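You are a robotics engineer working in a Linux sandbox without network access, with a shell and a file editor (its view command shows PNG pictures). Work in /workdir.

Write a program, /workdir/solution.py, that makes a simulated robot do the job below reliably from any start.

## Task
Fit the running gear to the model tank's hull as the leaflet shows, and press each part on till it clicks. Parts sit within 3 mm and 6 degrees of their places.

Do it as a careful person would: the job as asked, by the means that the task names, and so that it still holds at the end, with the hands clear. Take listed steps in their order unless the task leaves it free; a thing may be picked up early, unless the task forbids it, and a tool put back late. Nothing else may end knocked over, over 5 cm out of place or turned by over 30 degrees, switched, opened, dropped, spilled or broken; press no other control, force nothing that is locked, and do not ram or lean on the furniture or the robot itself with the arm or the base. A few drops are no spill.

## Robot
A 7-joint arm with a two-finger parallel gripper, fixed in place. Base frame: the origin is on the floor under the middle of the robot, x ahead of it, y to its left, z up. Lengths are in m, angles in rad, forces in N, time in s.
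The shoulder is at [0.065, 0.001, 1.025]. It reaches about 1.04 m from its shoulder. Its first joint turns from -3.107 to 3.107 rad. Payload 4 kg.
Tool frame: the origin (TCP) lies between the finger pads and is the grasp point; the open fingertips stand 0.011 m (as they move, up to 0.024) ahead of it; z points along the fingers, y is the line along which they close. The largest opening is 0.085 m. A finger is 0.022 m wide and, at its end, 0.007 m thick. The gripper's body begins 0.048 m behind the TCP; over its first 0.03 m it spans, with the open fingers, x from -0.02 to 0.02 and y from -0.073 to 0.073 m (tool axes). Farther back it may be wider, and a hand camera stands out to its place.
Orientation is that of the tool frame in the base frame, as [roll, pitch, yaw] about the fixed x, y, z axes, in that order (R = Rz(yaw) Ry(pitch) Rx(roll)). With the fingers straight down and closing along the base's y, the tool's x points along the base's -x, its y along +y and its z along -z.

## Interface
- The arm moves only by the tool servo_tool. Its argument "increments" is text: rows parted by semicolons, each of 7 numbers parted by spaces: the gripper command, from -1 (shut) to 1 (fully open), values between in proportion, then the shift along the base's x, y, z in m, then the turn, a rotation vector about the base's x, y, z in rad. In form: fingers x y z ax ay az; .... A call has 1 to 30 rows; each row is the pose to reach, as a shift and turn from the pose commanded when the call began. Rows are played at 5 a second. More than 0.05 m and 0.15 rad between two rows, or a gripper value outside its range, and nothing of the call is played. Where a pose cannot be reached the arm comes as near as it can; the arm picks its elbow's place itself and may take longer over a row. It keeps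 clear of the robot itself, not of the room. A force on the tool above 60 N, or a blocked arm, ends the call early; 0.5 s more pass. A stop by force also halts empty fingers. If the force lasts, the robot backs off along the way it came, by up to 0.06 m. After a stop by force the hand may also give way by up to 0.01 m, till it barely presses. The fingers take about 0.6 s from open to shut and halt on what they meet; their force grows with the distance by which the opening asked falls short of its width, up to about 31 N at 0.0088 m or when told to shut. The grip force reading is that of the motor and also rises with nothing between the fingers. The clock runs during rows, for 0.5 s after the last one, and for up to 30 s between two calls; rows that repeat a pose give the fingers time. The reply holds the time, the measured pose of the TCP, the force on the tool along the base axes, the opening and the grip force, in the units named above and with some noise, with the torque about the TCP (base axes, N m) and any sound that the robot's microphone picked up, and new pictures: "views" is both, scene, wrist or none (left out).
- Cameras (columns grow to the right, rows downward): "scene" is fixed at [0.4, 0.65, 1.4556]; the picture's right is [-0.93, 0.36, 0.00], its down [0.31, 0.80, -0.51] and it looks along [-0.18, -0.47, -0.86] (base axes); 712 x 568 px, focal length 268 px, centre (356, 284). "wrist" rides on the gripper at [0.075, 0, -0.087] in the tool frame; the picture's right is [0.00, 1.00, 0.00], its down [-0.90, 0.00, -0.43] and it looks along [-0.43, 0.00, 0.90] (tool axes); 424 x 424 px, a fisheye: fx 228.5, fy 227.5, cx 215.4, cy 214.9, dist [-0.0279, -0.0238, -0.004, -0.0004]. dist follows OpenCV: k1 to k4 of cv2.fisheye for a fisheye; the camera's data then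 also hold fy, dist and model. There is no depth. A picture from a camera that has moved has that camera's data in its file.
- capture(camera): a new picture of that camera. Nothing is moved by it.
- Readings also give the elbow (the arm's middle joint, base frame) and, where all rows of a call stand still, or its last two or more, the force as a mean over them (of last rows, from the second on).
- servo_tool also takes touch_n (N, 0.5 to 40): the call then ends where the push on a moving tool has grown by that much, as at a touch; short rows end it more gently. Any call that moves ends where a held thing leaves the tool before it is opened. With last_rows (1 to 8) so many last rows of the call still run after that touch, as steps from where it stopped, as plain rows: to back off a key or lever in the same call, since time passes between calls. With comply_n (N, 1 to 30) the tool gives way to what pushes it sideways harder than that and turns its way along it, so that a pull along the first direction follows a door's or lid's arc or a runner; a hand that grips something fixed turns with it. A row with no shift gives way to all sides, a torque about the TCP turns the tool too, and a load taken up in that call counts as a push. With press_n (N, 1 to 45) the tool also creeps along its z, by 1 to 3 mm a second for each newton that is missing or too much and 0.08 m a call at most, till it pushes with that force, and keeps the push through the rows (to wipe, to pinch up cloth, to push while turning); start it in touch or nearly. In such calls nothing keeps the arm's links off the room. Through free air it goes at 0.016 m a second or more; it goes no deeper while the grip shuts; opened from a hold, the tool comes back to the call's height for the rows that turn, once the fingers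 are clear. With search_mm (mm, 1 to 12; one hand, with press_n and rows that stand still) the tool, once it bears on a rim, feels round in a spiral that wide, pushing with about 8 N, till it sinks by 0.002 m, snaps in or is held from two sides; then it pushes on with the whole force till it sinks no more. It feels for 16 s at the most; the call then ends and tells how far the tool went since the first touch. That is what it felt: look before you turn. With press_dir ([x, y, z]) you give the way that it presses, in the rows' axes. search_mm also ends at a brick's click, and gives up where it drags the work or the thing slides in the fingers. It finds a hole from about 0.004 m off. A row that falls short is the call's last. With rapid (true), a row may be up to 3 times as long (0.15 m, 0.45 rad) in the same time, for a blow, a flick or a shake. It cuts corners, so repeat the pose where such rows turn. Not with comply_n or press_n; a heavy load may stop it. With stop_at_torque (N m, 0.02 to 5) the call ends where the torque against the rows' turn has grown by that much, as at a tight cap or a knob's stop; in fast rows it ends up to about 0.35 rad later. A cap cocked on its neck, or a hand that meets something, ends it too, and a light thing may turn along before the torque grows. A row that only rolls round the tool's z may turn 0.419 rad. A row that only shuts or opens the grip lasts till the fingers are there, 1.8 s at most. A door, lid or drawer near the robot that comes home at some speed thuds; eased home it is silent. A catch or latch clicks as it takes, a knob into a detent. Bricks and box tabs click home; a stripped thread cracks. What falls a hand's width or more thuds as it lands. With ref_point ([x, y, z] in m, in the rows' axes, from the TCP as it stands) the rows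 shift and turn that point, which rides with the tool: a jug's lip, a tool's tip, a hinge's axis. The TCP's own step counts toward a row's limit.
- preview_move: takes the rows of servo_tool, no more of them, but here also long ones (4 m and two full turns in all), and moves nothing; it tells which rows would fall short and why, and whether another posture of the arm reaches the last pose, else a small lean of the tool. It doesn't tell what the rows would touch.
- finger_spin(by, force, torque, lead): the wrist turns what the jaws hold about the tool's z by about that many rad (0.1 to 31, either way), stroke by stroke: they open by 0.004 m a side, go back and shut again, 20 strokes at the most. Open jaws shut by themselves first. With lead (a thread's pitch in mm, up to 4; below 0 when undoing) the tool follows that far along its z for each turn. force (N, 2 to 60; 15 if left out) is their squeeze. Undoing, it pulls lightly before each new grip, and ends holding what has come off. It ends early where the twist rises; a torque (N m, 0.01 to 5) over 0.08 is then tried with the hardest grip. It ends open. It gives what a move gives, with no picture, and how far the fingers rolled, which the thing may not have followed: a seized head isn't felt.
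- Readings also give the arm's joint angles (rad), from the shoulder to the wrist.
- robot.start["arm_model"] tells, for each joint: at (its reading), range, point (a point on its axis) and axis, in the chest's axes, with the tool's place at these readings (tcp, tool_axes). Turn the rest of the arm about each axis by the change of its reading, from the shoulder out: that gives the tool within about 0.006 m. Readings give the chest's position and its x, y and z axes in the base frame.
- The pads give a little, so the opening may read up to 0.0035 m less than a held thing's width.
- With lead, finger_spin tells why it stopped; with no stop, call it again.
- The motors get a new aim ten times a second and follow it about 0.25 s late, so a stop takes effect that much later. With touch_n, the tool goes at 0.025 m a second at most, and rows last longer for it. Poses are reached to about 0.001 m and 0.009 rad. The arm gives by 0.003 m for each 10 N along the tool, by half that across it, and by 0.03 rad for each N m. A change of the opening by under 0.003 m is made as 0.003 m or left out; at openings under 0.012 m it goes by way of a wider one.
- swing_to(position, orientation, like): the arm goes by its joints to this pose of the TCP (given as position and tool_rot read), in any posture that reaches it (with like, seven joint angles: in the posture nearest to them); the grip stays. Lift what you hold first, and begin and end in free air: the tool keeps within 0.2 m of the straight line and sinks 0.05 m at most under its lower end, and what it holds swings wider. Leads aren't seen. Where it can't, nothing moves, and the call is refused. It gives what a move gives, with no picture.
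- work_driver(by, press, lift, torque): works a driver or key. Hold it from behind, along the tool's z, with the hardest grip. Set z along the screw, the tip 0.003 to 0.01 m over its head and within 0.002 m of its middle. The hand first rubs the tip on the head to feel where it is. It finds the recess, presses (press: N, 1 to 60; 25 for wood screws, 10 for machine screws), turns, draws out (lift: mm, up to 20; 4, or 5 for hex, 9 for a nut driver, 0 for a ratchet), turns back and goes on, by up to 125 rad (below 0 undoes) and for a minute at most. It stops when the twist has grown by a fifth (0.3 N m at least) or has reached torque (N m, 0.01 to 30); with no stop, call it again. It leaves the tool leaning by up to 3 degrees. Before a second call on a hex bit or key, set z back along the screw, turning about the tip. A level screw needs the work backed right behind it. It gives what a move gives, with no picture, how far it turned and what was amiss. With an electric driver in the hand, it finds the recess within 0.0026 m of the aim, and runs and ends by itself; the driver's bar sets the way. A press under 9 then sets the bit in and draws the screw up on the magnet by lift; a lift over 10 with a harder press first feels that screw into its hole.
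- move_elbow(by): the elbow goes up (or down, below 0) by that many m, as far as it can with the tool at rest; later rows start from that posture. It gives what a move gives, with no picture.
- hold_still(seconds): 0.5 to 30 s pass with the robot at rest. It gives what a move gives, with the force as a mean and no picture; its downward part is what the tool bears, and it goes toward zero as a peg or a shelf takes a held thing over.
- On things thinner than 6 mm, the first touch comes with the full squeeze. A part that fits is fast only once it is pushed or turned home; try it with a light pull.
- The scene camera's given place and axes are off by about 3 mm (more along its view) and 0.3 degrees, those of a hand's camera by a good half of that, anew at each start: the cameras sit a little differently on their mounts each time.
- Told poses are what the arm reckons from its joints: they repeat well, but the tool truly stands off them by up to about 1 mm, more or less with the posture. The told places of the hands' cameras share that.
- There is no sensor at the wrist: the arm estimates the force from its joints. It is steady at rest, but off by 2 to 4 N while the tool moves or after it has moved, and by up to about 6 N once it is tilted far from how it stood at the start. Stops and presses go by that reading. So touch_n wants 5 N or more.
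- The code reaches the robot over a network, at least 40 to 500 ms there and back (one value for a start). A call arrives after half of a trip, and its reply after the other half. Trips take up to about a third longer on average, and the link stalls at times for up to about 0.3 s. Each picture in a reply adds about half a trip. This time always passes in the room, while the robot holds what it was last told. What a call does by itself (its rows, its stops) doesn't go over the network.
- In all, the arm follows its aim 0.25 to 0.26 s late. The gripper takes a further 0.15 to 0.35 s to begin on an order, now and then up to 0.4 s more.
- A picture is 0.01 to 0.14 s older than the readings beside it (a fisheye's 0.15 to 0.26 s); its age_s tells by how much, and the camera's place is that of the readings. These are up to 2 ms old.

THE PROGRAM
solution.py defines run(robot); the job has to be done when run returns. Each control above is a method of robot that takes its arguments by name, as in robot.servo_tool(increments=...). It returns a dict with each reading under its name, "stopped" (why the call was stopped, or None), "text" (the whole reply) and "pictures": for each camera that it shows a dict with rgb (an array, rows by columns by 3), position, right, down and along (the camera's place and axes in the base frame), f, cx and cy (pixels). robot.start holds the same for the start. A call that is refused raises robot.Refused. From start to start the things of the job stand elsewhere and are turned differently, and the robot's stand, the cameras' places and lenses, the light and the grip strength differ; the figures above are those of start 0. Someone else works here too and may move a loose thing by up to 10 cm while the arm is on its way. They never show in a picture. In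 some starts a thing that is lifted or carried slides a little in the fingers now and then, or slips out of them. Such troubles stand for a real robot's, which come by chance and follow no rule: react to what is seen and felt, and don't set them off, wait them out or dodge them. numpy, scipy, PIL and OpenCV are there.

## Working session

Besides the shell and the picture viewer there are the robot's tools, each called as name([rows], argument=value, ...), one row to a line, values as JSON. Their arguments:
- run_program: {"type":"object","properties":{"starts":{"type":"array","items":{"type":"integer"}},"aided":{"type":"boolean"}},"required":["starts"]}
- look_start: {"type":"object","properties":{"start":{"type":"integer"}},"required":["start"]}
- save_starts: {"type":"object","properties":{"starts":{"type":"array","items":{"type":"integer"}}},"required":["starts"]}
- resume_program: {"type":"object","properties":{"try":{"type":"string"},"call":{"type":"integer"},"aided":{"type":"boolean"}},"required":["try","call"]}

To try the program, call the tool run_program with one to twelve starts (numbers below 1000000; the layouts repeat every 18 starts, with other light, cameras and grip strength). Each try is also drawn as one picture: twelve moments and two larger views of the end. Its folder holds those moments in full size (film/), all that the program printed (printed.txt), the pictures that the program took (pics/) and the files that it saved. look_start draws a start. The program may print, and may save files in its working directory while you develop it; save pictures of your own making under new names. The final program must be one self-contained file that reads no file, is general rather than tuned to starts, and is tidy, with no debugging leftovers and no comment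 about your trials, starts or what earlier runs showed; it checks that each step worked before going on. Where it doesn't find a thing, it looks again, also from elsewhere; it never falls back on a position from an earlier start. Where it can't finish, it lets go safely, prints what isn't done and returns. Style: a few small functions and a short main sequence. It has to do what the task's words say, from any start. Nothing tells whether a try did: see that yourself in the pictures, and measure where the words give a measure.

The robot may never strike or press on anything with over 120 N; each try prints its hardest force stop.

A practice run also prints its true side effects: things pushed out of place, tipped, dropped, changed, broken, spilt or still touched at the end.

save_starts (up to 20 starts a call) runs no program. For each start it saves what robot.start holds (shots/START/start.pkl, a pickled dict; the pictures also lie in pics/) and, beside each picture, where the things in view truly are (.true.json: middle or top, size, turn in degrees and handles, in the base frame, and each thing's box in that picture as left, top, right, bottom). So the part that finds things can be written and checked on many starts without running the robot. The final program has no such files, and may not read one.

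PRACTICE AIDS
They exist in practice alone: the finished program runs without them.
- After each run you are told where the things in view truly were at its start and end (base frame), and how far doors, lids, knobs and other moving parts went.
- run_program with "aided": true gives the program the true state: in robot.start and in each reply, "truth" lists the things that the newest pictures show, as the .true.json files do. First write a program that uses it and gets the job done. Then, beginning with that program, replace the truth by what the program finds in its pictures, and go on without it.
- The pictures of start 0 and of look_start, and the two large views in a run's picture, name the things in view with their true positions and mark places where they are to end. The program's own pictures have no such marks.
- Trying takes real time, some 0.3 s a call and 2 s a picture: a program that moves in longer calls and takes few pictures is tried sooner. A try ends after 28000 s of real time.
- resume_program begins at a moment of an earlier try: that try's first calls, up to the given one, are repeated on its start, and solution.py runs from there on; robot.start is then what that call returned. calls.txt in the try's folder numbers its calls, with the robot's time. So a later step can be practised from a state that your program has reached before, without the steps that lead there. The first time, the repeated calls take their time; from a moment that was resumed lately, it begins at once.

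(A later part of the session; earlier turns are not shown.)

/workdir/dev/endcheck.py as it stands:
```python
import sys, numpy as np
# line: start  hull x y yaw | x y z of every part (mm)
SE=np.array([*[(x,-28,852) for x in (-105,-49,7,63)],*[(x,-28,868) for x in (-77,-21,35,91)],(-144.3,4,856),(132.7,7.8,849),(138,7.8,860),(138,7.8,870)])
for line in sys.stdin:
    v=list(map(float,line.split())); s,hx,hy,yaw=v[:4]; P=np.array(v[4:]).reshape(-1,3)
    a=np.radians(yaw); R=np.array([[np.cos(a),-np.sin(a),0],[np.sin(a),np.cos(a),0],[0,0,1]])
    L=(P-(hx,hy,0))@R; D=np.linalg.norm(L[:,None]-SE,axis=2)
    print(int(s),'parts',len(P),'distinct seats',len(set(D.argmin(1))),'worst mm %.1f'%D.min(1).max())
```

run_program(starts=[108,109,110,111,112,113,114,115,116,117,118,119], aided=false)

```text
start 108: the program ran to its end; ended at 633 s after 326 calls; force stops 0; side effects: none; picture: runs/025_start108/film.png
truly, at the start (base frame, m): inner road wheel middle [0.299, 0.61, 0.763], turned -45.0 degrees; outer road wheel middle [0.634, 0.33, 0.759], turned 175.0 degrees; inner road wheel middle [0.251, 0.67, 0.763], turned -45.0 degrees; outer road wheel middle [0.537, 0.141, 0.759], turned -120.0 degrees; inner road wheel middle [0.243, 0.554, 0.763], turned -45.0 degrees; outer road wheel middle [0.472, 0.207, 0.759], turned 176.0 degrees; inner road wheel middle [0.194, 0.613, 0.763], turned -45.0 degrees; outer road wheel middle [0.711, 0.276, 0.759], turned -121.0 degrees; idler wheel middle [0.144, 0.544, 0.757], turned 111.0 degrees; final drive housing middle [0.56, 0.215, 0.764], turned 138.0 degrees; drive sprocket middle [0.341, 0.402, 0.761], turned 42.0 degrees; sprocket hub cover middle [0.317, 0.339, 0.757], turned 113.0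 degrees; tank hull middle [0.439, 0.439, 0.809], turned -45.0 degrees; tank project board middle [0.407, 0.407, 0.752], turned -45.0 degrees
truly, at the end (base frame, m): inner road wheel middle [0.385, 0.454, 0.852], turned -55.0 degrees; outer road wheel middle [0.444, 0.395, 0.868], turned 130.0 degrees; inner road wheel middle [0.345, 0.494, 0.852], turned -81.0 degrees; outer road wheel middle [0.405, 0.434, 0.868], turned -105.0 degrees; inner road wheel middle [0.425, 0.415, 0.852], turned -105.0 degrees; outer road wheel middle [0.484, 0.355, 0.868], turned -168.0 degrees; inner road wheel middle [0.464, 0.375, 0.852], turned -55.0 degrees; outer road wheel middle [0.365, 0.474, 0.868], turned -110.0 degrees; idler wheel middle [0.34, 0.544, 0.856], turned 105.0 degrees; final drive housing middle [0.539, 0.351, 0.849], turned -45.0 degrees; drive sprocket middle [0.543, 0.348, 0.86], turned 32.0 degrees; sprocket hub cover middle [0.543, 0.348, 0.87], turned 133.0 degrees; tank hull middle [0.439, 0.439, 0.809], turned -45.0 degrees; tank project board middle [0.407, 0.407, 0.752], turned -45.0 degrees; tank leaflet middle [0.679, 0.567, 0.873], turned -53.0 degrees
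final drive housing: it has moved

start 109: the program ran to its end; ended at 508 s after 290 calls; force stops 0; side effects: none; picture: runs/025_start109/film.png
truly, at the start (base frame, m): inner road wheel middle [0.193, 0.575, 0.763], turned -45.0 degrees; outer road wheel middle [0.525, 0.282, 0.763], turned -66.0 degrees; inner road wheel middle [0.145, 0.634, 0.763], turned -45.0 degrees; outer road wheel middle [0.603, 0.251, 0.759], turned -21.0 degrees; inner road wheel middle [0.136, 0.518, 0.763], turned -45.0 degrees; outer road wheel middle [0.374, 0.166, 0.759], turned -1.0 degrees; inner road wheel middle [0.088, 0.578, 0.763], turned -45.0 degrees; outer road wheel middle [0.441, 0.098, 0.759], turned 24.0 degrees; idler wheel middle [0.2, 0.689, 0.752], turned -66.0 degrees; final drive housing middle [0.033, 0.449, 0.761], turned 122.0 degrees; drive sprocket middle [0.236, 0.267, 0.761], turned -137.0 degrees; sprocket hub cover middle [0.443, 0.182, 0.757], turned -42.0 degrees; tank hull middle [0.333, 0.404, 0.809], turned -45.0 degrees; tank project board middle [0.301, 0.371, 0.752], turned -45.0 degrees
truly, at the end (base frame, m): inner road wheel middle [0.279, 0.419, 0.852], turned -56.0 degrees; outer road wheel middle [0.299, 0.399, 0.868], turned -111.0 degrees; inner road wheel middle [0.239, 0.458, 0.852], turned -55.0 degrees; outer road wheel middle [0.259, 0.439, 0.868], turned -16.0 degrees; inner road wheel middle [0.318, 0.379, 0.852], turned -104.0 degrees; outer road wheel middle [0.378, 0.32, 0.868], turned 24.0 degrees; inner road wheel middle [0.358, 0.34, 0.852], turned -55.0 degrees; outer road wheel middle [0.338, 0.359, 0.868], turned 34.0 degrees; idler wheel middle [0.234, 0.509, 0.856], turned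 -77.0 degrees; final drive housing middle [0.433, 0.316, 0.849], turned -45.0 degrees; drive sprocket middle [0.436, 0.312, 0.86], turned -142.0 degrees; sprocket hub cover middle [0.436, 0.312, 0.87], turned -17.0 degrees; tank hull middle [0.333, 0.404, 0.809], turned -45.0 degrees; tank project board middle [0.301, 0.371, 0.752], turned -45.0 degrees; tank leaflet middle [0.59, 0.564, 0.873], turned -48.0 degrees
truly, parts that move: brown carton left bottom flap turns from 90 (shut) to 0 (open) degrees: 0 at the start, 0 to 0 on the way, 0 at the end

start 110: the program ran to its end; ended at 573 s after 271 calls; force stops 0; side effects: none; picture: runs/025_start110/film.png
truly, at the start (base frame, m): inner road wheel middle [0.693, 0.22, 0.763], turned -90.0 degrees; outer road wheel middle [0.758, -0.216, 0.759], turned 13.0 degrees; inner road wheel middle [0.701, 0.296, 0.763], turned -90.0 degrees; outer road wheel middle [0.699, -0.324, 0.761], turned 93.0 degrees; inner road wheel middle [0.613, 0.22, 0.763], turned -90.0 degrees; outer road wheel middle [0.761, -0.3, 0.759], turned 89.0 degrees; inner road wheel middle [0.621, 0.296, 0.763], turned -90.0 degrees; outer road wheel middle [0.621, -0.296, 0.766], turned -90.0 degrees; idler wheel middle [0.551, 0.079, 0.757], turned -80.0 degrees; final drive housing middle [0.535, 0.283, 0.761], turned 98.0 degrees; drive sprocket middle [0.473, -0.203, 0.757], turned -114.0 degrees; sprocket hub cover middle [0.527, -0.293, 0.757], turned -2.0 degrees; tank hull middle [0.671, 0.0, 0.809], turned -90.0 degrees; tank project board middle [0.625, 0.0, 0.752], turned -90.0 degrees
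truly, at the end (base frame, m): inner road wheel middle [0.643, 0.049, 0.852], turned -95.0 degrees; outer road wheel middle [0.643, 0.021, 0.868], turned 108.0 degrees; inner road wheel middle [0.643, 0.105, 0.852], turned -152.0 degrees; outer road wheel middle [0.643, -0.035, 0.868], turned 48.0 degrees; inner road wheel middle [0.643, -0.007, 0.852], turned -80.0 degrees; outer road wheel middle [0.643, 0.077, 0.868], turned -169.0 degrees; inner road wheel middle [0.643, -0.063, 0.852], turned -90.0 degrees; outer road wheel middle [0.643, -0.091, 0.868], turned -80.0 degrees; idler wheel middle [0.675, 0.144, 0.856], turned -128.0 degrees; final drive housing middle [0.679, -0.133, 0.849], turned -90.0 degrees; drive sprocket middle [0.679, -0.138, 0.86], turned -179.0 degrees; sprocket hub cover middle [0.679, -0.138, 0.87], turned 7.0 degrees; tank hull middle [0.671, 0.0, 0.809], turned -90.0 degrees; tank project board middle [0.625, 0.0, 0.752], turned -90.0 degrees; tank leaflet middle [0.977, 0.078, 0.873], turned -74.0 degrees
truly, parts that move: brown carton left top flap turns from 90 (shut) to 0 (open) degrees: 0 at the start, 0 to 0 on the way, 0 at the end; brown carton left wall turns from 90 (shut) to 0 (open) degrees: 2 at the start, 2 to 2 on the way, 2 at the end; brown carton left bottom flap turns from 90 (shut) to 0 (open) degrees: 0 at the start, 0 to 0 on the way, 0 at the end

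start 111: the program ran to its end; ended at 499 s after 285 calls; force stops 0; side effects: none; picture: runs/025_start111/film.png
truly, at the start (base frame, m): inner road wheel middle [0.228, 0.54, 0.763], turned -45.0 degrees; outer road wheel middle [0.54, 0.228, 0.766], turned -45.0 degrees; inner road wheel middle [0.18, 0.599, 0.763], turned -45.0 degrees; outer road wheel middle [0.514, 0.034, 0.756], turned -107.0 degrees; inner road wheel middle [0.172, 0.483, 0.763], turned -45.0 degrees; outer road wheel middle [0.291, 0.195, 0.759], turned -136.0 degrees; inner road wheel middle [0.124, 0.542, 0.763], turned -45.0 degrees; outer road wheel middle [0.648, 0.209, 0.759], turned -7.0 degrees; idler wheel middle [0.218, 0.648, 0.757], turned -108.0 degrees; final drive housing middle [0.291, 0.294, 0.761], turned -20.0 degrees; drive sprocket middle [0.167, 0.33, 0.761], turned 82.0 degrees; sprocket hub cover middle [0.58, 0.132, 0.757], turned 90.0 degrees; tank hull middle [0.368, 0.368, 0.809], turned -45.0 degrees; tank project board middle [0.336, 0.336, 0.752], turned -45.0 degrees; tank leaflet middle [0.595, 0.566, 0.873], turned -61.0 degrees
truly, at the end (base frame, m): inner road wheel middle [0.314, 0.383, 0.852], turned -55.0 degrees; outer road wheel middle [0.374, 0.324, 0.868], turned -35.0 degrees; inner road wheel middle [0.275, 0.423, 0.852], turned -95.0 degrees; outer road wheel middle [0.413, 0.284, 0.868], turned -92.0 degrees; inner road wheel middle [0.354, 0.344, 0.852], turned -101.0 degrees; outer road wheel middle [0.294, 0.403, 0.868], turned -110.0 degrees; inner road wheel middle [0.393, 0.304, 0.852], turned -55.0 degrees; outer road wheel middle [0.334, 0.364, 0.868], turned 3.0 degrees; idler wheel middle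 [0.27, 0.473, 0.856], turned -109.0 degrees; drive sprocket middle [0.472, 0.277, 0.86], turned 33.0 degrees; sprocket hub cover middle [0.472, 0.277, 0.87], turned 99.0 degrees; tank hull middle [0.369, 0.369, 0.809], turned -45.0 degrees; tank project board middle [0.336, 0.336, 0.752], turned -45.0 degrees; tank leaflet middle [0.595, 0.566, 0.873], turned -61.0 degrees
truly, parts that move: brown carton left bottom flap turns from 90 (shut) to 0 (open) degrees: 0 at the start, 0 to 0 on the way, 0 at the end; brown carton left wall turns from 90 (shut) to 0 (open) degrees: 2 at the start, 2 to 2 on the way, 2 at the end

start 112: the program ran to its end; ended at 577 s after 291 calls; force stops 0; side effects: none; picture: runs/025_start112/film.png
truly, at the start (base frame, m): inner road wheel middle [0.228, 0.54, 0.763], turned -45.0 degrees; outer road wheel middle [0.54, 0.228, 0.766], turned -45.0 degrees; inner road wheel middle [0.18, 0.599, 0.763], turned -45.0 degrees; outer road wheel middle [0.514, 0.033, 0.756], turned -17.0 degrees; inner road wheel middle [0.172, 0.483, 0.763], turned -45.0 degrees; outer road wheel middle [0.312, 0.276, 0.759], turned 85.0 degrees; inner road wheel middle [0.124, 0.542, 0.763], turned -45.0 degrees; outer road wheel middle [0.571, 0.111, 0.759], turned -150.0 degrees; idler wheel middle [0.327, 0.139, 0.755], turned -50.0 degrees; final drive housing middle [0.131, 0.4, 0.761], turned -86.0 degrees; drive sprocket middle [0.423, 0.113, 0.761], turned -120.0 degrees; sprocket hub cover middle [0.213, 0.265, 0.757], turned 178.0 degrees; tank hull middle [0.368, 0.368, 0.809], turned -45.0 degrees
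truly, at the end (base frame, m): inner road wheel middle [0.354, 0.344, 0.852], turned -55.0 degrees; outer road wheel middle [0.294, 0.403, 0.868], turned -35.0 degrees; inner road wheel middle [0.275, 0.423, 0.852], turned -55.0 degrees; outer road wheel middle [0.374, 0.324, 0.868], turned 11.0 degrees; inner road wheel middle [0.314, 0.383, 0.852], turned -109.0 degrees; outer road wheel middle [0.334, 0.364, 0.868], turned 145.0 degrees; inner road wheel middle [0.393, 0.304, 0.852], turned -55.0 degrees; outer road wheel middle [0.413, 0.285, 0.868], turned -140.0 degrees; idler wheel middle [0.27, 0.473, 0.856], turned -22.0 degrees; final drive housing middle [0.468, 0.28, 0.849], turned -45.0 degrees; drive sprocket middle [0.472, 0.277, 0.86], turned -115.0 degrees; sprocket hub cover middle [0.472, 0.277, 0.87], turned 156.0 degrees; tank hull middle [0.369, 0.369, 0.809], turned -45.0 degrees; tank project board middle [0.336, 0.336, 0.752], turned -45.0 degrees; tank leaflet middle [0.57, 0.576, 0.873], turned -50.0 degrees
truly, parts that move: brown carton left bottom flap turns from 90 (shut) to 0 (open) degrees: 0 at the start, 0 to 0 on the way, 0 at the end; brown carton front bottom flap turns from 90 (shut) to 0 (open) degrees: 0 at the start, 0 to 0 on the way, 0 at the end; brown carton left wall turns from 90 (shut) to 0 (open) degrees: 2 at the start, 2 to 2 on the way, 2 at the end; brown carton left top flap turns from 90 (shut) to 0 (open) degrees: 0 at the start, 0 to 0 on the way, 0 at the end

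start 113: the program ran to its end; ended at 530 s after 291 calls; force stops 0; side effects: none; picture: runs/025_start113/film.png
truly, at the start (base frame, m): inner road wheel middle [0.228, 0.54, 0.763], turned -45.0 degrees; outer road wheel middle [0.559, 0.327, 0.755], turned -29.0 degrees; inner road wheel middle [0.18, 0.599, 0.763], turned -45.0 degrees; outer road wheel middle [0.476, 0.037, 0.759], turned -149.0 degrees; inner road wheel middle [0.172, 0.483, 0.763], turned -45.0 degrees; outer road wheel middle [0.424, 0.115, 0.759], turned -16.0 degrees; inner road wheel middle [0.124, 0.542, 0.763], turned -45.0 degrees; outer road wheel middle [0.639, 0.15, 0.755], turned 62.0 degrees; idler wheel middle [0.066, 0.506, 0.757], turned 81.0 degrees; final drive housing middle [0.397, 0.186, 0.764], turned 155.0 degrees; drive sprocket middle [0.312, 0.244, 0.768], turned -45.0 degrees; sprocket hub cover middle [0.503, 0.095, 0.757], turned -118.0 degrees; tank hull middle [0.368, 0.368, 0.809], turned -45.0 degrees; tank project board middle [0.336, 0.336, 0.752], turned -45.0 degrees
truly, at the end (base frame, m): inner road wheel middle [0.314, 0.384, 0.852], turned -54.0 degrees; outer road wheel middle [0.374, 0.324, 0.868], turned 20.0 degrees; inner road wheel middle [0.275, 0.423, 0.852], turned -55.0 degrees; outer road wheel middle [0.294, 0.403, 0.868], turned -139.0 degrees; inner road wheel middle [0.354, 0.344, 0.852], turned -110.0 degrees; outer road wheel middle [0.334, 0.364, 0.868], turned -1.0 degrees; inner road wheel middle [0.393, 0.304, 0.852], turned -55.0 degrees; outer road wheel middle [0.413, 0.285, 0.868], turned 77.0 degrees; idler wheel middle [0.27, 0.473, 0.856], turned 61.0 degrees; final drive housing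 middle [0.468, 0.28, 0.849], turned -45.0 degrees; drive sprocket middle [0.472, 0.277, 0.86], turned -45.0 degrees; sprocket hub cover middle [0.472, 0.277, 0.87], turned -108.0 degrees; tank hull middle [0.369, 0.369, 0.809], turned -45.0 degrees; tank project board middle [0.336, 0.336, 0.752], turned -45.0 degrees; tank leaflet middle [0.654, 0.494, 0.873], turned -57.0 degrees
truly, parts that move: brown carton left bottom flap turns from 90 (shut) to 0 (open) degrees: 0 at the start, 0 to 0 on the way, 0 at the end; brown carton left wall turns from 90 (shut) to 0 (open) degrees: 2 at the start, 2 to 2 on the way, 2 at the end; brown carton left top flap turns from 90 (shut) to 0 (open) degrees: 0 at the start, 0 to 0 on the way, 0 at the end; brown carton front bottom flap turns from 90 (shut) to 0 (open) degrees: 0 at the start, 0 to 0 on the way, 0 at the end

start 114: the program ran to its end; ended at 581 s after 289 calls; force stops 0; side effects: none; picture: runs/025_start114/film.png
truly, at the start (base frame, m): inner road wheel middle [0.299, 0.61, 0.763], turned -45.0 degrees; outer road wheel middle [0.64, 0.312, 0.759], turned -154.0 degrees; inner road wheel middle [0.251, 0.67, 0.763], turned -45.0 degrees; outer road wheel middle [0.536, 0.158, 0.759], turned -62.0 degrees; inner road wheel middle [0.243, 0.554, 0.763], turned -45.0 degrees; outer road wheel middle [0.593, 0.21, 0.763], turned 141.0 degrees; inner road wheel middle [0.194, 0.613, 0.763], turned -45.0 degrees; outer road wheel middle [0.687, 0.223, 0.759], turned 123.0 degrees; idler wheel middle [0.463, 0.243, 0.757], turned 99.0 degrees; final drive housing middle [0.109, 0.572, 0.761], turned -121.0 degrees; drive sprocket middle [0.215, 0.412, 0.761], turned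 40.0 degrees; sprocket hub cover middle [0.315, 0.436, 0.757], turned 32.0 degrees; tank hull middle [0.439, 0.439, 0.809], turned -45.0 degrees
truly, at the end (base frame, m): inner road wheel middle [0.385, 0.454, 0.852], turned -61.0 degrees; outer road wheel middle [0.365, 0.474, 0.868], turned -174.0 degrees; inner road wheel middle [0.345, 0.494, 0.852], turned -45.0 degrees; outer road wheel middle [0.405, 0.434, 0.868], turned -51.0 degrees; inner road wheel middle [0.425, 0.415, 0.852], turned -100.0 degrees; outer road wheel middle [0.484, 0.355, 0.868], turned 146.0 degrees; inner road wheel middle [0.464, 0.375, 0.852], turned -55.0 degrees; outer road wheel middle [0.444, 0.395, 0.868], turned 128.0 degrees; idler wheel middle [0.34, 0.544, 0.856], turned 113.0 degrees; drive sprocket middle [0.543, 0.347, 0.86], turned 25.0 degrees; sprocket hub cover middle [0.543, 0.347, 0.87], turned 44.0 degrees; tank hull middle [0.439, 0.439, 0.809], turned -45.0 degrees; tank project board middle [0.407, 0.407, 0.752], turned -45.0 degrees; tank leaflet middle [0.536, 0.721, 0.873], turned -30.0 degrees
truly, parts that move: brown carton left top flap turns from 90 (shut) to 0 (open) degrees: 0 at the start, 0 to 0 on the way, 0 at the end; brown carton left wall turns from 90 (shut) to 0 (open) degrees: 2 at the start, 2 to 2 on the way, 2 at the end

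start 115: the program ran to its end; ended at 663 s after 350 calls; force stops 0; side effects: none; picture: runs/025_start115/film.png
truly, at the start (base frame, m): inner road wheel middle [0.264, 0.575, 0.763], turned -45.0 degrees; outer road wheel middle [0.608, 0.315, 0.759], turned 108.0 degrees; inner road wheel middle [0.216, 0.634, 0.763], turned -45.0 degrees; outer road wheel middle [0.544, 0.117, 0.759], turned 26.0 degrees; inner road wheel middle [0.207, 0.518, 0.763], turned -45.0 degrees; outer road wheel middle [0.458, 0.156, 0.759], turned 108.0 degrees; inner road wheel middle [0.159, 0.578, 0.763], turned -45.0 degrees; outer road wheel middle [0.347, 0.177, 0.755], turned -135.0 degrees; idler wheel middle [0.146, 0.428, 0.757], turned -151.0 degrees; final drive housing middle [0.288, 0.241, 0.757], turned -65.0 degrees; drive sprocket middle [0.193, 0.342, 0.759], turned 43.0 degrees; sprocket hub cover middle [0.25, 0.387, 0.757], turned -86.0 degrees
truly, at the end (base frame, m): inner road wheel middle [0.35, 0.419, 0.852], turned -55.0 degrees; outer road wheel middle [0.33, 0.439, 0.868], turned 118.0 degrees; inner road wheel middle [0.31, 0.458, 0.852], turned -45.0 degrees; outer road wheel middle [0.409, 0.359, 0.868], turned 31.0 degrees; inner road wheel middle [0.389, 0.379, 0.852], turned -100.0 degrees; outer road wheel middle [0.369, 0.399, 0.868], turned 118.0 degrees; inner road wheel middle [0.429, 0.34, 0.852], turned -55.0 degrees; outer road wheel middle [0.449, 0.32, 0.868], turned -113.0 degrees; idler wheel middle [0.305, 0.509, 0.856], turned -155.0 degrees; drive sprocket middle [0.507, 0.312, 0.86], turned -81.0 degrees; sprocket hub cover middle [0.507, 0.312, 0.87], turned -108.0 degrees; tank hull middle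 [0.404, 0.404, 0.809], turned -45.0 degrees; tank project board middle [0.371, 0.371, 0.752], turned -45.0 degrees; tank leaflet middle [0.632, 0.565, 0.873], turned -32.0 degrees
truly, parts that move: brown carton left bottom flap turns from 90 (shut) to 0 (open) degrees: 0 at the start, 0 to 0 on the way, 0 at the end
sprocket hub cover: it has slipped out

start 116: the program ran to its end; ended at 592 s after 281 calls; force stops 0; side effects: none; picture: runs/025_start116/film.png
truly, at the start (base frame, m): inner road wheel middle [0.493, 0.22, 0.763], turned -90.0 degrees; outer road wheel middle [0.493, -0.22, 0.766], turned -90.0 degrees; inner road wheel middle [0.501, 0.296, 0.763], turned -90.0 degrees; outer road wheel middle [0.552, -0.301, 0.759], turned -155.0 degrees; inner road wheel middle [0.413, 0.22, 0.763], turned -90.0 degrees; outer road wheel middle [0.323, -0.104, 0.759], turned 116.0 degrees; inner road wheel middle [0.421, 0.296, 0.763], turned -90.0 degrees; outer road wheel middle [0.397, -0.28, 0.763], turned -109.0 degrees; idler wheel middle [0.296, 0.138, 0.757], turned -151.0 degrees; final drive housing middle [0.315, 0.057, 0.761], turned 89.0 degrees; drive sprocket middle [0.291, -0.173, 0.761], turned 103.0 degrees; sprocket hub cover middle [0.327, -0.273, 0.757], turned -146.0 degrees; tank hull middle [0.471, 0.0, 0.809], turned -90.0 degrees; tank leaflet middle [0.774, -0.117, 0.873], turned -69.0 degrees; tank project board middle [0.425, 0.0, 0.752], turned -90.0 degrees
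truly, at the end (base frame, m): inner road wheel middle [0.443, 0.049, 0.852], turned -100.0 degrees; outer road wheel middle [0.443, 0.021, 0.868], turned -75.0 degrees; inner road wheel middle [0.443, 0.105, 0.852], turned -95.0 degrees; outer road wheel middle [0.443, 0.077, 0.868], turned -150.0 degrees; inner road wheel middle [0.443, -0.007, 0.852], turned -144.0 degrees; outer road wheel middle [0.443, -0.035, 0.868], turned 127.0 degrees; inner road wheel middle [0.443, -0.063, 0.852], turned -100.0 degrees; outer road wheel middle [0.443, -0.091, 0.868], turned -124.0 degrees; idler wheel middle [0.475, 0.144, 0.856], turned -160.0 degrees; final drive housing middle [0.479, -0.133, 0.849], turned -88.0 degrees; drive sprocket middle [0.479, -0.138, 0.86], turned 108.0 degrees; sprocket hub cover middle [0.479, -0.138, 0.87], turned -126.0 degrees; tank hull middle [0.471, 0.0, 0.809], turned -90.0 degrees; tank project board middle [0.425, 0.0, 0.752], turned -90.0 degrees; tank leaflet middle [0.774, -0.117, 0.873], turned -69.0 degrees
truly, parts that move: brown carton left bottom flap turns from 90 (shut) to 0 (open) degrees: 0 at the start, 0 to 0 on the way, 0 at the end; brown carton front bottom flap turns from 90 (shut) to 0 (open) degrees: 0 at the start, 0 to 0 on the way, 0 at the end; brown carton left wall turns from 90 (shut) to 0 (open) degrees: 2 at the start, 2 to 2 on the way, 2 at the end; brown carton left top flap turns from 90 (shut) to 0 (open) degrees: 0 at the start, 0 to 0 on the way, 0 at the end

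start 117: the program ran to its end; ended at 626 s after 297 calls; force stops 0; side effects: none; picture: runs/025_start117/film.png
truly, at the start (base frame, m): inner road wheel middle [0.493, 0.32, 0.763], turned -90.0 degrees; inner road wheel middle [0.501, 0.396, 0.763], turned -90.0 degrees; outer road wheel middle [0.391, -0.214, 0.759], turned 55.0 degrees; inner road wheel middle [0.413, 0.32, 0.763], turned -90.0 degrees; outer road wheel middle [0.371, -0.129, 0.759], turned 144.0 degrees; inner road wheel middle [0.421, 0.396, 0.763], turned -90.0 degrees; outer road wheel middle [0.297, -0.089, 0.759], turned -31.0 degrees; idler wheel middle [0.316, 0.201, 0.757], turned -22.0 degrees; final drive housing middle [0.274, 0.29, 0.757], turned 171.0 degrees; drive sprocket middle [0.278, 0.011, 0.758], turned 117.0 degrees; sprocket hub cover middle [0.376, 0.143, 0.757], turned -104.0 degrees; tank hull middle [0.471, 0.1, 0.809], turned -90.0 degrees; tank project board middle [0.425, 0.1, 0.752], turned -90.0 degrees; tank leaflet middle [0.723, 0.211, 0.873], turned -99.0 degrees
truly, at the end (base frame, m): inner road wheel middle [0.443, 0.149, 0.852], turned -100.0 degrees; outer road wheel middle [0.443, 0.177, 0.868], turned -177.0 degrees; inner road wheel middle [0.443, 0.205, 0.852], turned -109.0 degrees; outer road wheel middle [0.443, 0.121, 0.868], turned 65.0 degrees; inner road wheel middle [0.443, 0.093, 0.852], turned -150.0 degrees; outer road wheel middle [0.443, 0.009, 0.868], turned 164.0 degrees; inner road wheel middle [0.443, 0.037, 0.852], turned -110.0 degrees; outer road wheel middle [0.443, 0.065, 0.868], turned -34.0 degrees; idler wheel middle [0.475, 0.244, 0.856], turned -32.0 degrees; final drive housing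 middle [0.479, -0.033, 0.849], turned -88.0 degrees; drive sprocket middle [0.479, -0.038, 0.86], turned 33.0 degrees; sprocket hub cover middle [0.479, -0.038, 0.87], turned -172.0 degrees; tank hull middle [0.471, 0.1, 0.809], turned -90.0 degrees; tank project board middle [0.425, 0.1, 0.752], turned -90.0 degrees; tank leaflet middle [0.723, 0.211, 0.873], turned -99.0 degrees
truly, parts that move: brown carton left wall turns from 90 (shut) to 0 (open) degrees: 2 at the start, 2 to 2 on the way, 2 at the end; brown carton left bottom flap turns from 90 (shut) to 0 (open) degrees: 0 at the start, 0 to 0 on the way, 0 at the end

start 118: the program ran to its end; ended at 648 s after 305 calls; force stops 0; side effects: none; picture: runs/025_start118/film.png
truly, at the start (base frame, m): inner road wheel middle [0.228, 0.681, 0.763], turned -45.0 degrees; outer road wheel middle [0.598, 0.426, 0.756], turned 7.0 degrees; inner road wheel middle [0.18, 0.74, 0.763], turned -45.0 degrees; outer road wheel middle [0.563, 0.28, 0.763], turned -69.0 degrees; inner road wheel middle [0.172, 0.624, 0.763], turned -45.0 degrees; outer road wheel middle [0.393, 0.272, 0.759], turned -42.0 degrees; inner road wheel middle [0.124, 0.684, 0.763], turned -45.0 degrees; outer road wheel middle [0.687, 0.348, 0.754], turned -61.0 degrees; idler wheel middle [0.111, 0.513, 0.757], turned -62.0 degrees; final drive housing middle [0.087, 0.591, 0.761], turned -58.0 degrees; drive sprocket middle [0.268, 0.392, 0.761], turned 27.0 degrees; sprocket hub cover middle [0.464, 0.341, 0.757], turned 80.0 degrees; tank hull middle [0.368, 0.51, 0.809], turned -45.0 degrees; tank project board middle [0.336, 0.477, 0.752], turned -45.0 degrees
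truly, at the end (base frame, m): inner road wheel middle [0.314, 0.525, 0.852], turned -55.0 degrees; outer road wheel middle [0.334, 0.505, 0.868], turned -10.0 degrees; inner road wheel middle [0.275, 0.565, 0.852], turned 25.0 degrees; outer road wheel middle [0.374, 0.466, 0.868], turned -14.0 degrees; inner road wheel middle [0.354, 0.485, 0.852], turned -51.0 degrees; outer road wheel middle [0.294, 0.545, 0.868], turned -52.0 degrees; inner road wheel middle [0.393, 0.446, 0.852], turned -56.0 degrees; outer road wheel middle [0.413, 0.426, 0.868], turned -34.0 degrees; idler wheel middle [0.27, 0.615, 0.856], turned -77.0 degrees; final drive housing middle [0.468, 0.422, 0.849], turned -46.0 degrees; drive sprocket middle [0.472, 0.418, 0.86], turned 7.0 degrees; sprocket hub cover middle [0.472, 0.418, 0.87], turned 80.0 degrees; tank hull middle [0.369, 0.51, 0.809], turned -45.0 degrees; tank project board middle [0.336, 0.478, 0.752], turned -45.0 degrees; tank leaflet middle [0.609, 0.679, 0.873], turned -35.0 degrees
truly, parts that move: brown carton left bottom flap turns from 90 (shut) to 0 (open) degrees: 0 at the start, 0 to 0 on the way, 0 at the end; brown carton left wall turns from 90 (shut) to 0 (open) degrees: 2 at the start, 2 to 2 on the way, 2 at the end; brown carton front bottom flap turns from 90 (shut) to 0 (open) degrees: 0 at the start, 0 to 0 on the way, 0 at the end; brown carton left top flap turns from 90 (shut) to 0 (open) degrees: 0 at the start, 0 to 0 on the way, 0 at the end

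start 119: the program ran to its end; ended at 677 s after 341 calls; force stops 0; side effects: none; picture: runs/025_start119/film.png
truly, at the start (base frame, m): inner road wheel middle [0.61, -0.158, 0.763], turned -135.0 degrees; outer road wheel middle [0.311, -0.499, 0.759], turned 57.0 degrees; inner road wheel middle [0.67, -0.11, 0.763], turned -135.0 degrees; outer road wheel middle [0.265, -0.431, 0.759], turned -62.0 degrees; inner road wheel middle [0.554, -0.101, 0.763], turned -135.0 degrees; outer road wheel middle [0.264, -0.612, 0.754], turned 143.0 degrees; inner road wheel middle [0.613, -0.053, 0.763], turned -135.0 degrees; outer road wheel middle [0.116, -0.465, 0.754], turned -156.0 degrees; idler wheel middle [0.501, 0.008, 0.757], turned 74.0 degrees; final drive housing middle [0.158, -0.399, 0.761], turned 109.0 degrees; drive sprocket middle [0.315, -0.275, 0.761], turned -7.0 degrees; sprocket hub cover middle [0.179, -0.233, 0.75], turned 75.0 degrees; tank hull middle [0.439, -0.298, 0.809], turned -135.0 degrees; tank project board middle [0.407, -0.265, 0.752], turned -135.0 degrees; tank leaflet middle [0.732, -0.416, 0.873], turned -141.0 degrees
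truly, at the end (base frame, m): inner road wheel middle [0.454, -0.244, 0.852], turned -145.0 degrees; outer road wheel middle [0.474, -0.224, 0.868], turned 58.0 degrees; inner road wheel middle [0.494, -0.204, 0.852], turned -154.0 degrees; outer road wheel middle [0.434, -0.263, 0.868], turned -19.0 degrees; inner road wheel middle [0.414, -0.283, 0.852], turned 168.0 degrees; outer road wheel middle [0.355, -0.343, 0.868], turned 155.0 degrees; inner road wheel middle [0.375, -0.323, 0.852], turned -145.0 degrees; outer road wheel middle [0.395, -0.303, 0.868], turned -140.0 degrees; idler wheel middle [0.544, -0.199, 0.856], turned 59.0 degrees; final drive housing middle [0.351, -0.398, 0.849], turned -135.0 degrees; drive sprocket middle [0.347, -0.401, 0.86], turned -35.0 degrees; sprocket hub cover middle [0.347, -0.401, 0.87], turned 72.0 degrees; tank hull middle [0.439, -0.298, 0.809], turned -135.0 degrees; tank project board middle [0.407, -0.265, 0.752], turned -135.0 degrees; tank leaflet middle [0.732, -0.416, 0.873], turned -141.0 degrees
truly, parts that move: brown carton left wall turns from 90 (shut) to 0 (open) degrees: 2 at the start, 2 to 2 on the way, 2 at the end; brown carton left bottom flap turns from 90 (shut) to 0 (open) degrees: 0 at the start, 0 to 0 on the way, 0 at the end; brown carton left top flap turns from 90 (shut) to 0 (open) degrees: 0 at the start, 0 to 0 on the way, 0 at the end
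outer road wheel: it has slipped out
```

```bash
cd /workdir && python dev/endcheck.py <<'E'
108 439 439 -45 385 454 852 444 395 868 345 494 852 405 434 868 425 415 852 484 355 868 464 375 852 365 474 868 340 544 856 539 351 849 543 348 860 543 348 870
109 333 404 -45 279 419 852 299 399 868 239 458 852 259 439 868 318 379 852 378 320 868 358 340 852 338 359 868 234 509 856 433 316 849 436 312 860 436 312 870
110 671 0 -90 643 49 852 643 21 868 643 105 852 643 -35 868 643 -7 852 643 77 868 643 -63 852 643 -91 868 675 144 856 679 -133 849 679 -138 860 679 -138 870
111 369 369 -45 314 383 852 374 324 868 275 423 852 413 284 868 354 344 852 294 403 868 393 304 852 334 364 868 270 473 856 472 277 860 472 277 870
112 369 369 -45 354 344 852 294 403 868 275 423 852 374 324 868 314 383 852 334 364 868 393 304 852 413 285 868 270 473 856 468 280 849 472 277 860 472 277 870
113 369 369 -45 314 384 852 374 324 868 275 423 852 294 403 868 354 344 852 334 364 868 393 304 852 413 285 868 270 473 856 468 280 849 472 277 860 472 277 870
114 439 439 -45 385 454 852 365 474 868 345 494 852 405 434 868 425 415 852 484 355 868 464 375 852 444 395 868 340 544 856 543 347 860 543 347 870
115 404 404 -45 350 419 852 330 439 868 310 458 852 409 359 868 389 379 852 369 399 868 429 340 852 449 320 868 305 509 856 507 312 860 507 312 870
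116 471 0 -90 443 49 852 443 21 868 443 105 852 443 77 868 443 -7 852 443 -35 868 443 -63 852 443 -91 868 475 144 856 479 -133 849 479 -138 860 479 -138 870
117 471 100 -90 443 149 852 443 177 868 443 205 852 443 121 868 443 93 852 443 9 868 443 37 852 443 65 868 475 244 856 479 -33 849 479 -38 860 479 -38 870
118 369 510 -45 314 525 852 334 505 868 275 565 852 374 466 868 354 485 852 294 545 868 393 446 852 413 426 868 270 615 856 468 422 849 472 418 860 472 418 870
119 439 -298 -135 454 -244 852 474 -224 868 494 -204 852 434 -263 868 414 -283 852 355 -343 868 375 -323 852 395 -303 868 544 -199 856 351 -398 849 347 -401 860 347 -401 870
E
cmp solution.py dev/main.py && cmp solution.py runs/025_start119/solution.py && echo final-is-tested
```

```text
108 parts 12 distinct seats 12 worst mm 1.4
109 parts 12 distinct seats 12 worst mm 0.7
110 parts 12 distinct seats 12 worst mm 0.4
111 parts 11 distinct seats 11 worst mm 1.0
112 parts 12 distinct seats 12 worst mm 1.0
113 parts 12 distinct seats 12 worst mm 1.0
114 parts 11 distinct seats 11 worst mm 1.1
115 parts 11 distinct seats 11 worst mm 0.5
116 parts 12 distinct seats 12 worst mm 0.4
117 parts 12 distinct seats 12 worst mm 0.4
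118 parts 12 distinct seats 12 worst mm 0.8
119 parts 12 distinct seats 12 worst mm 0.7
final-is-tested
```

View /workdir/runs/025_start115/film.png

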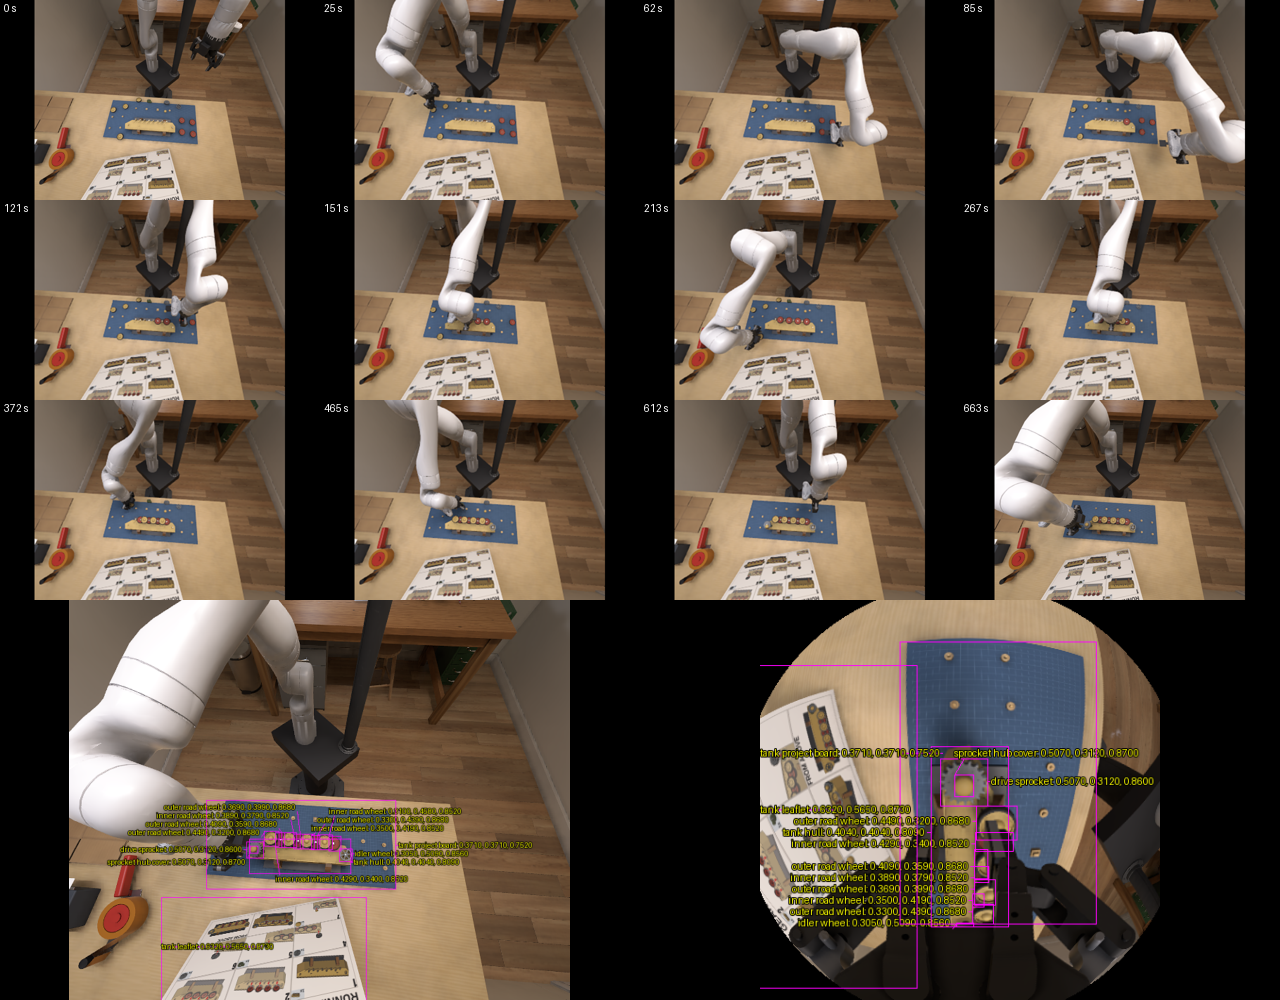

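View /workdir/runs/025_start119/film.png

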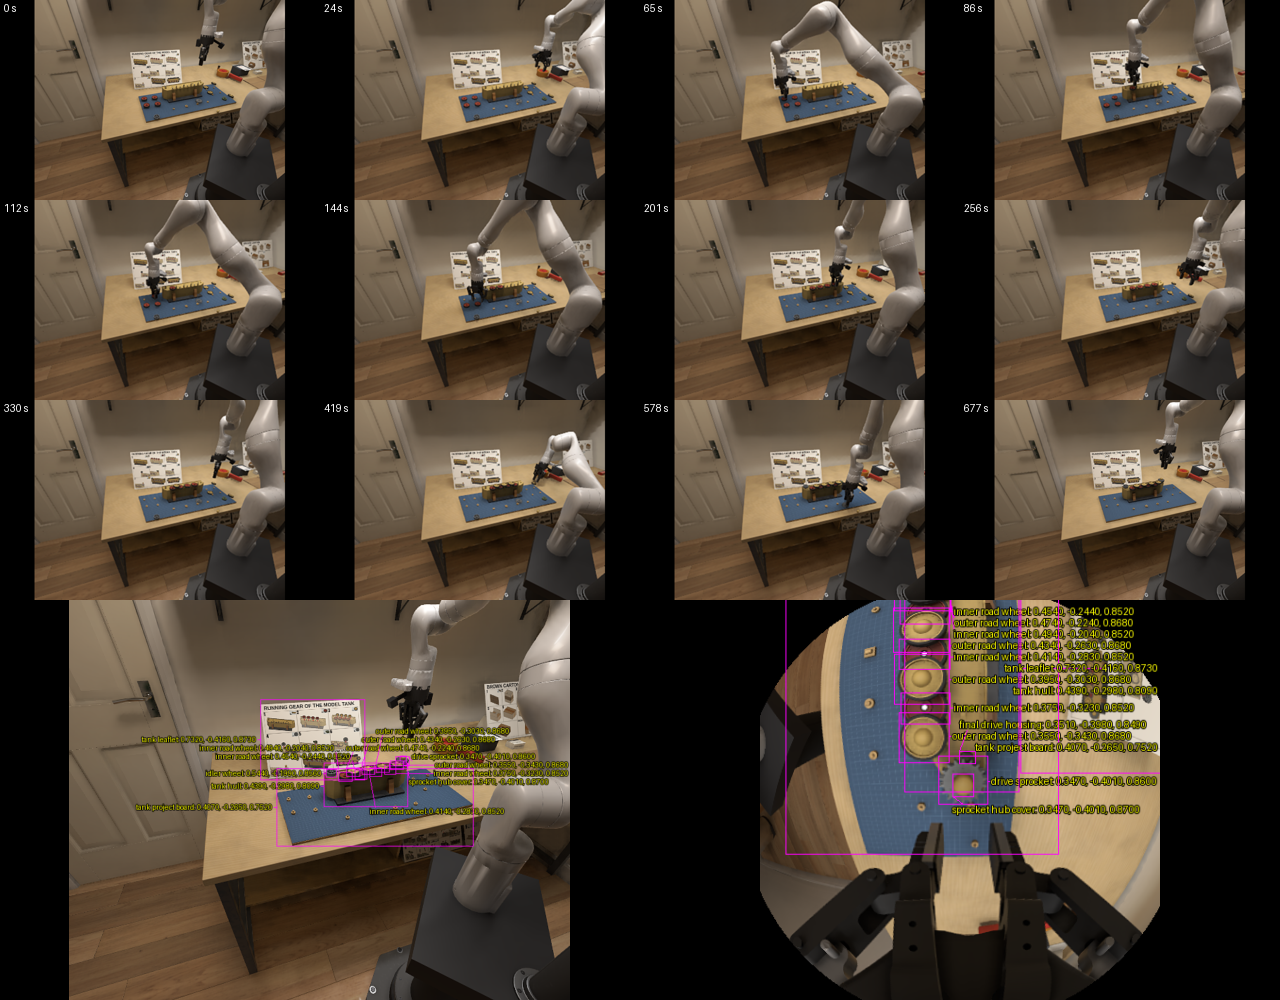

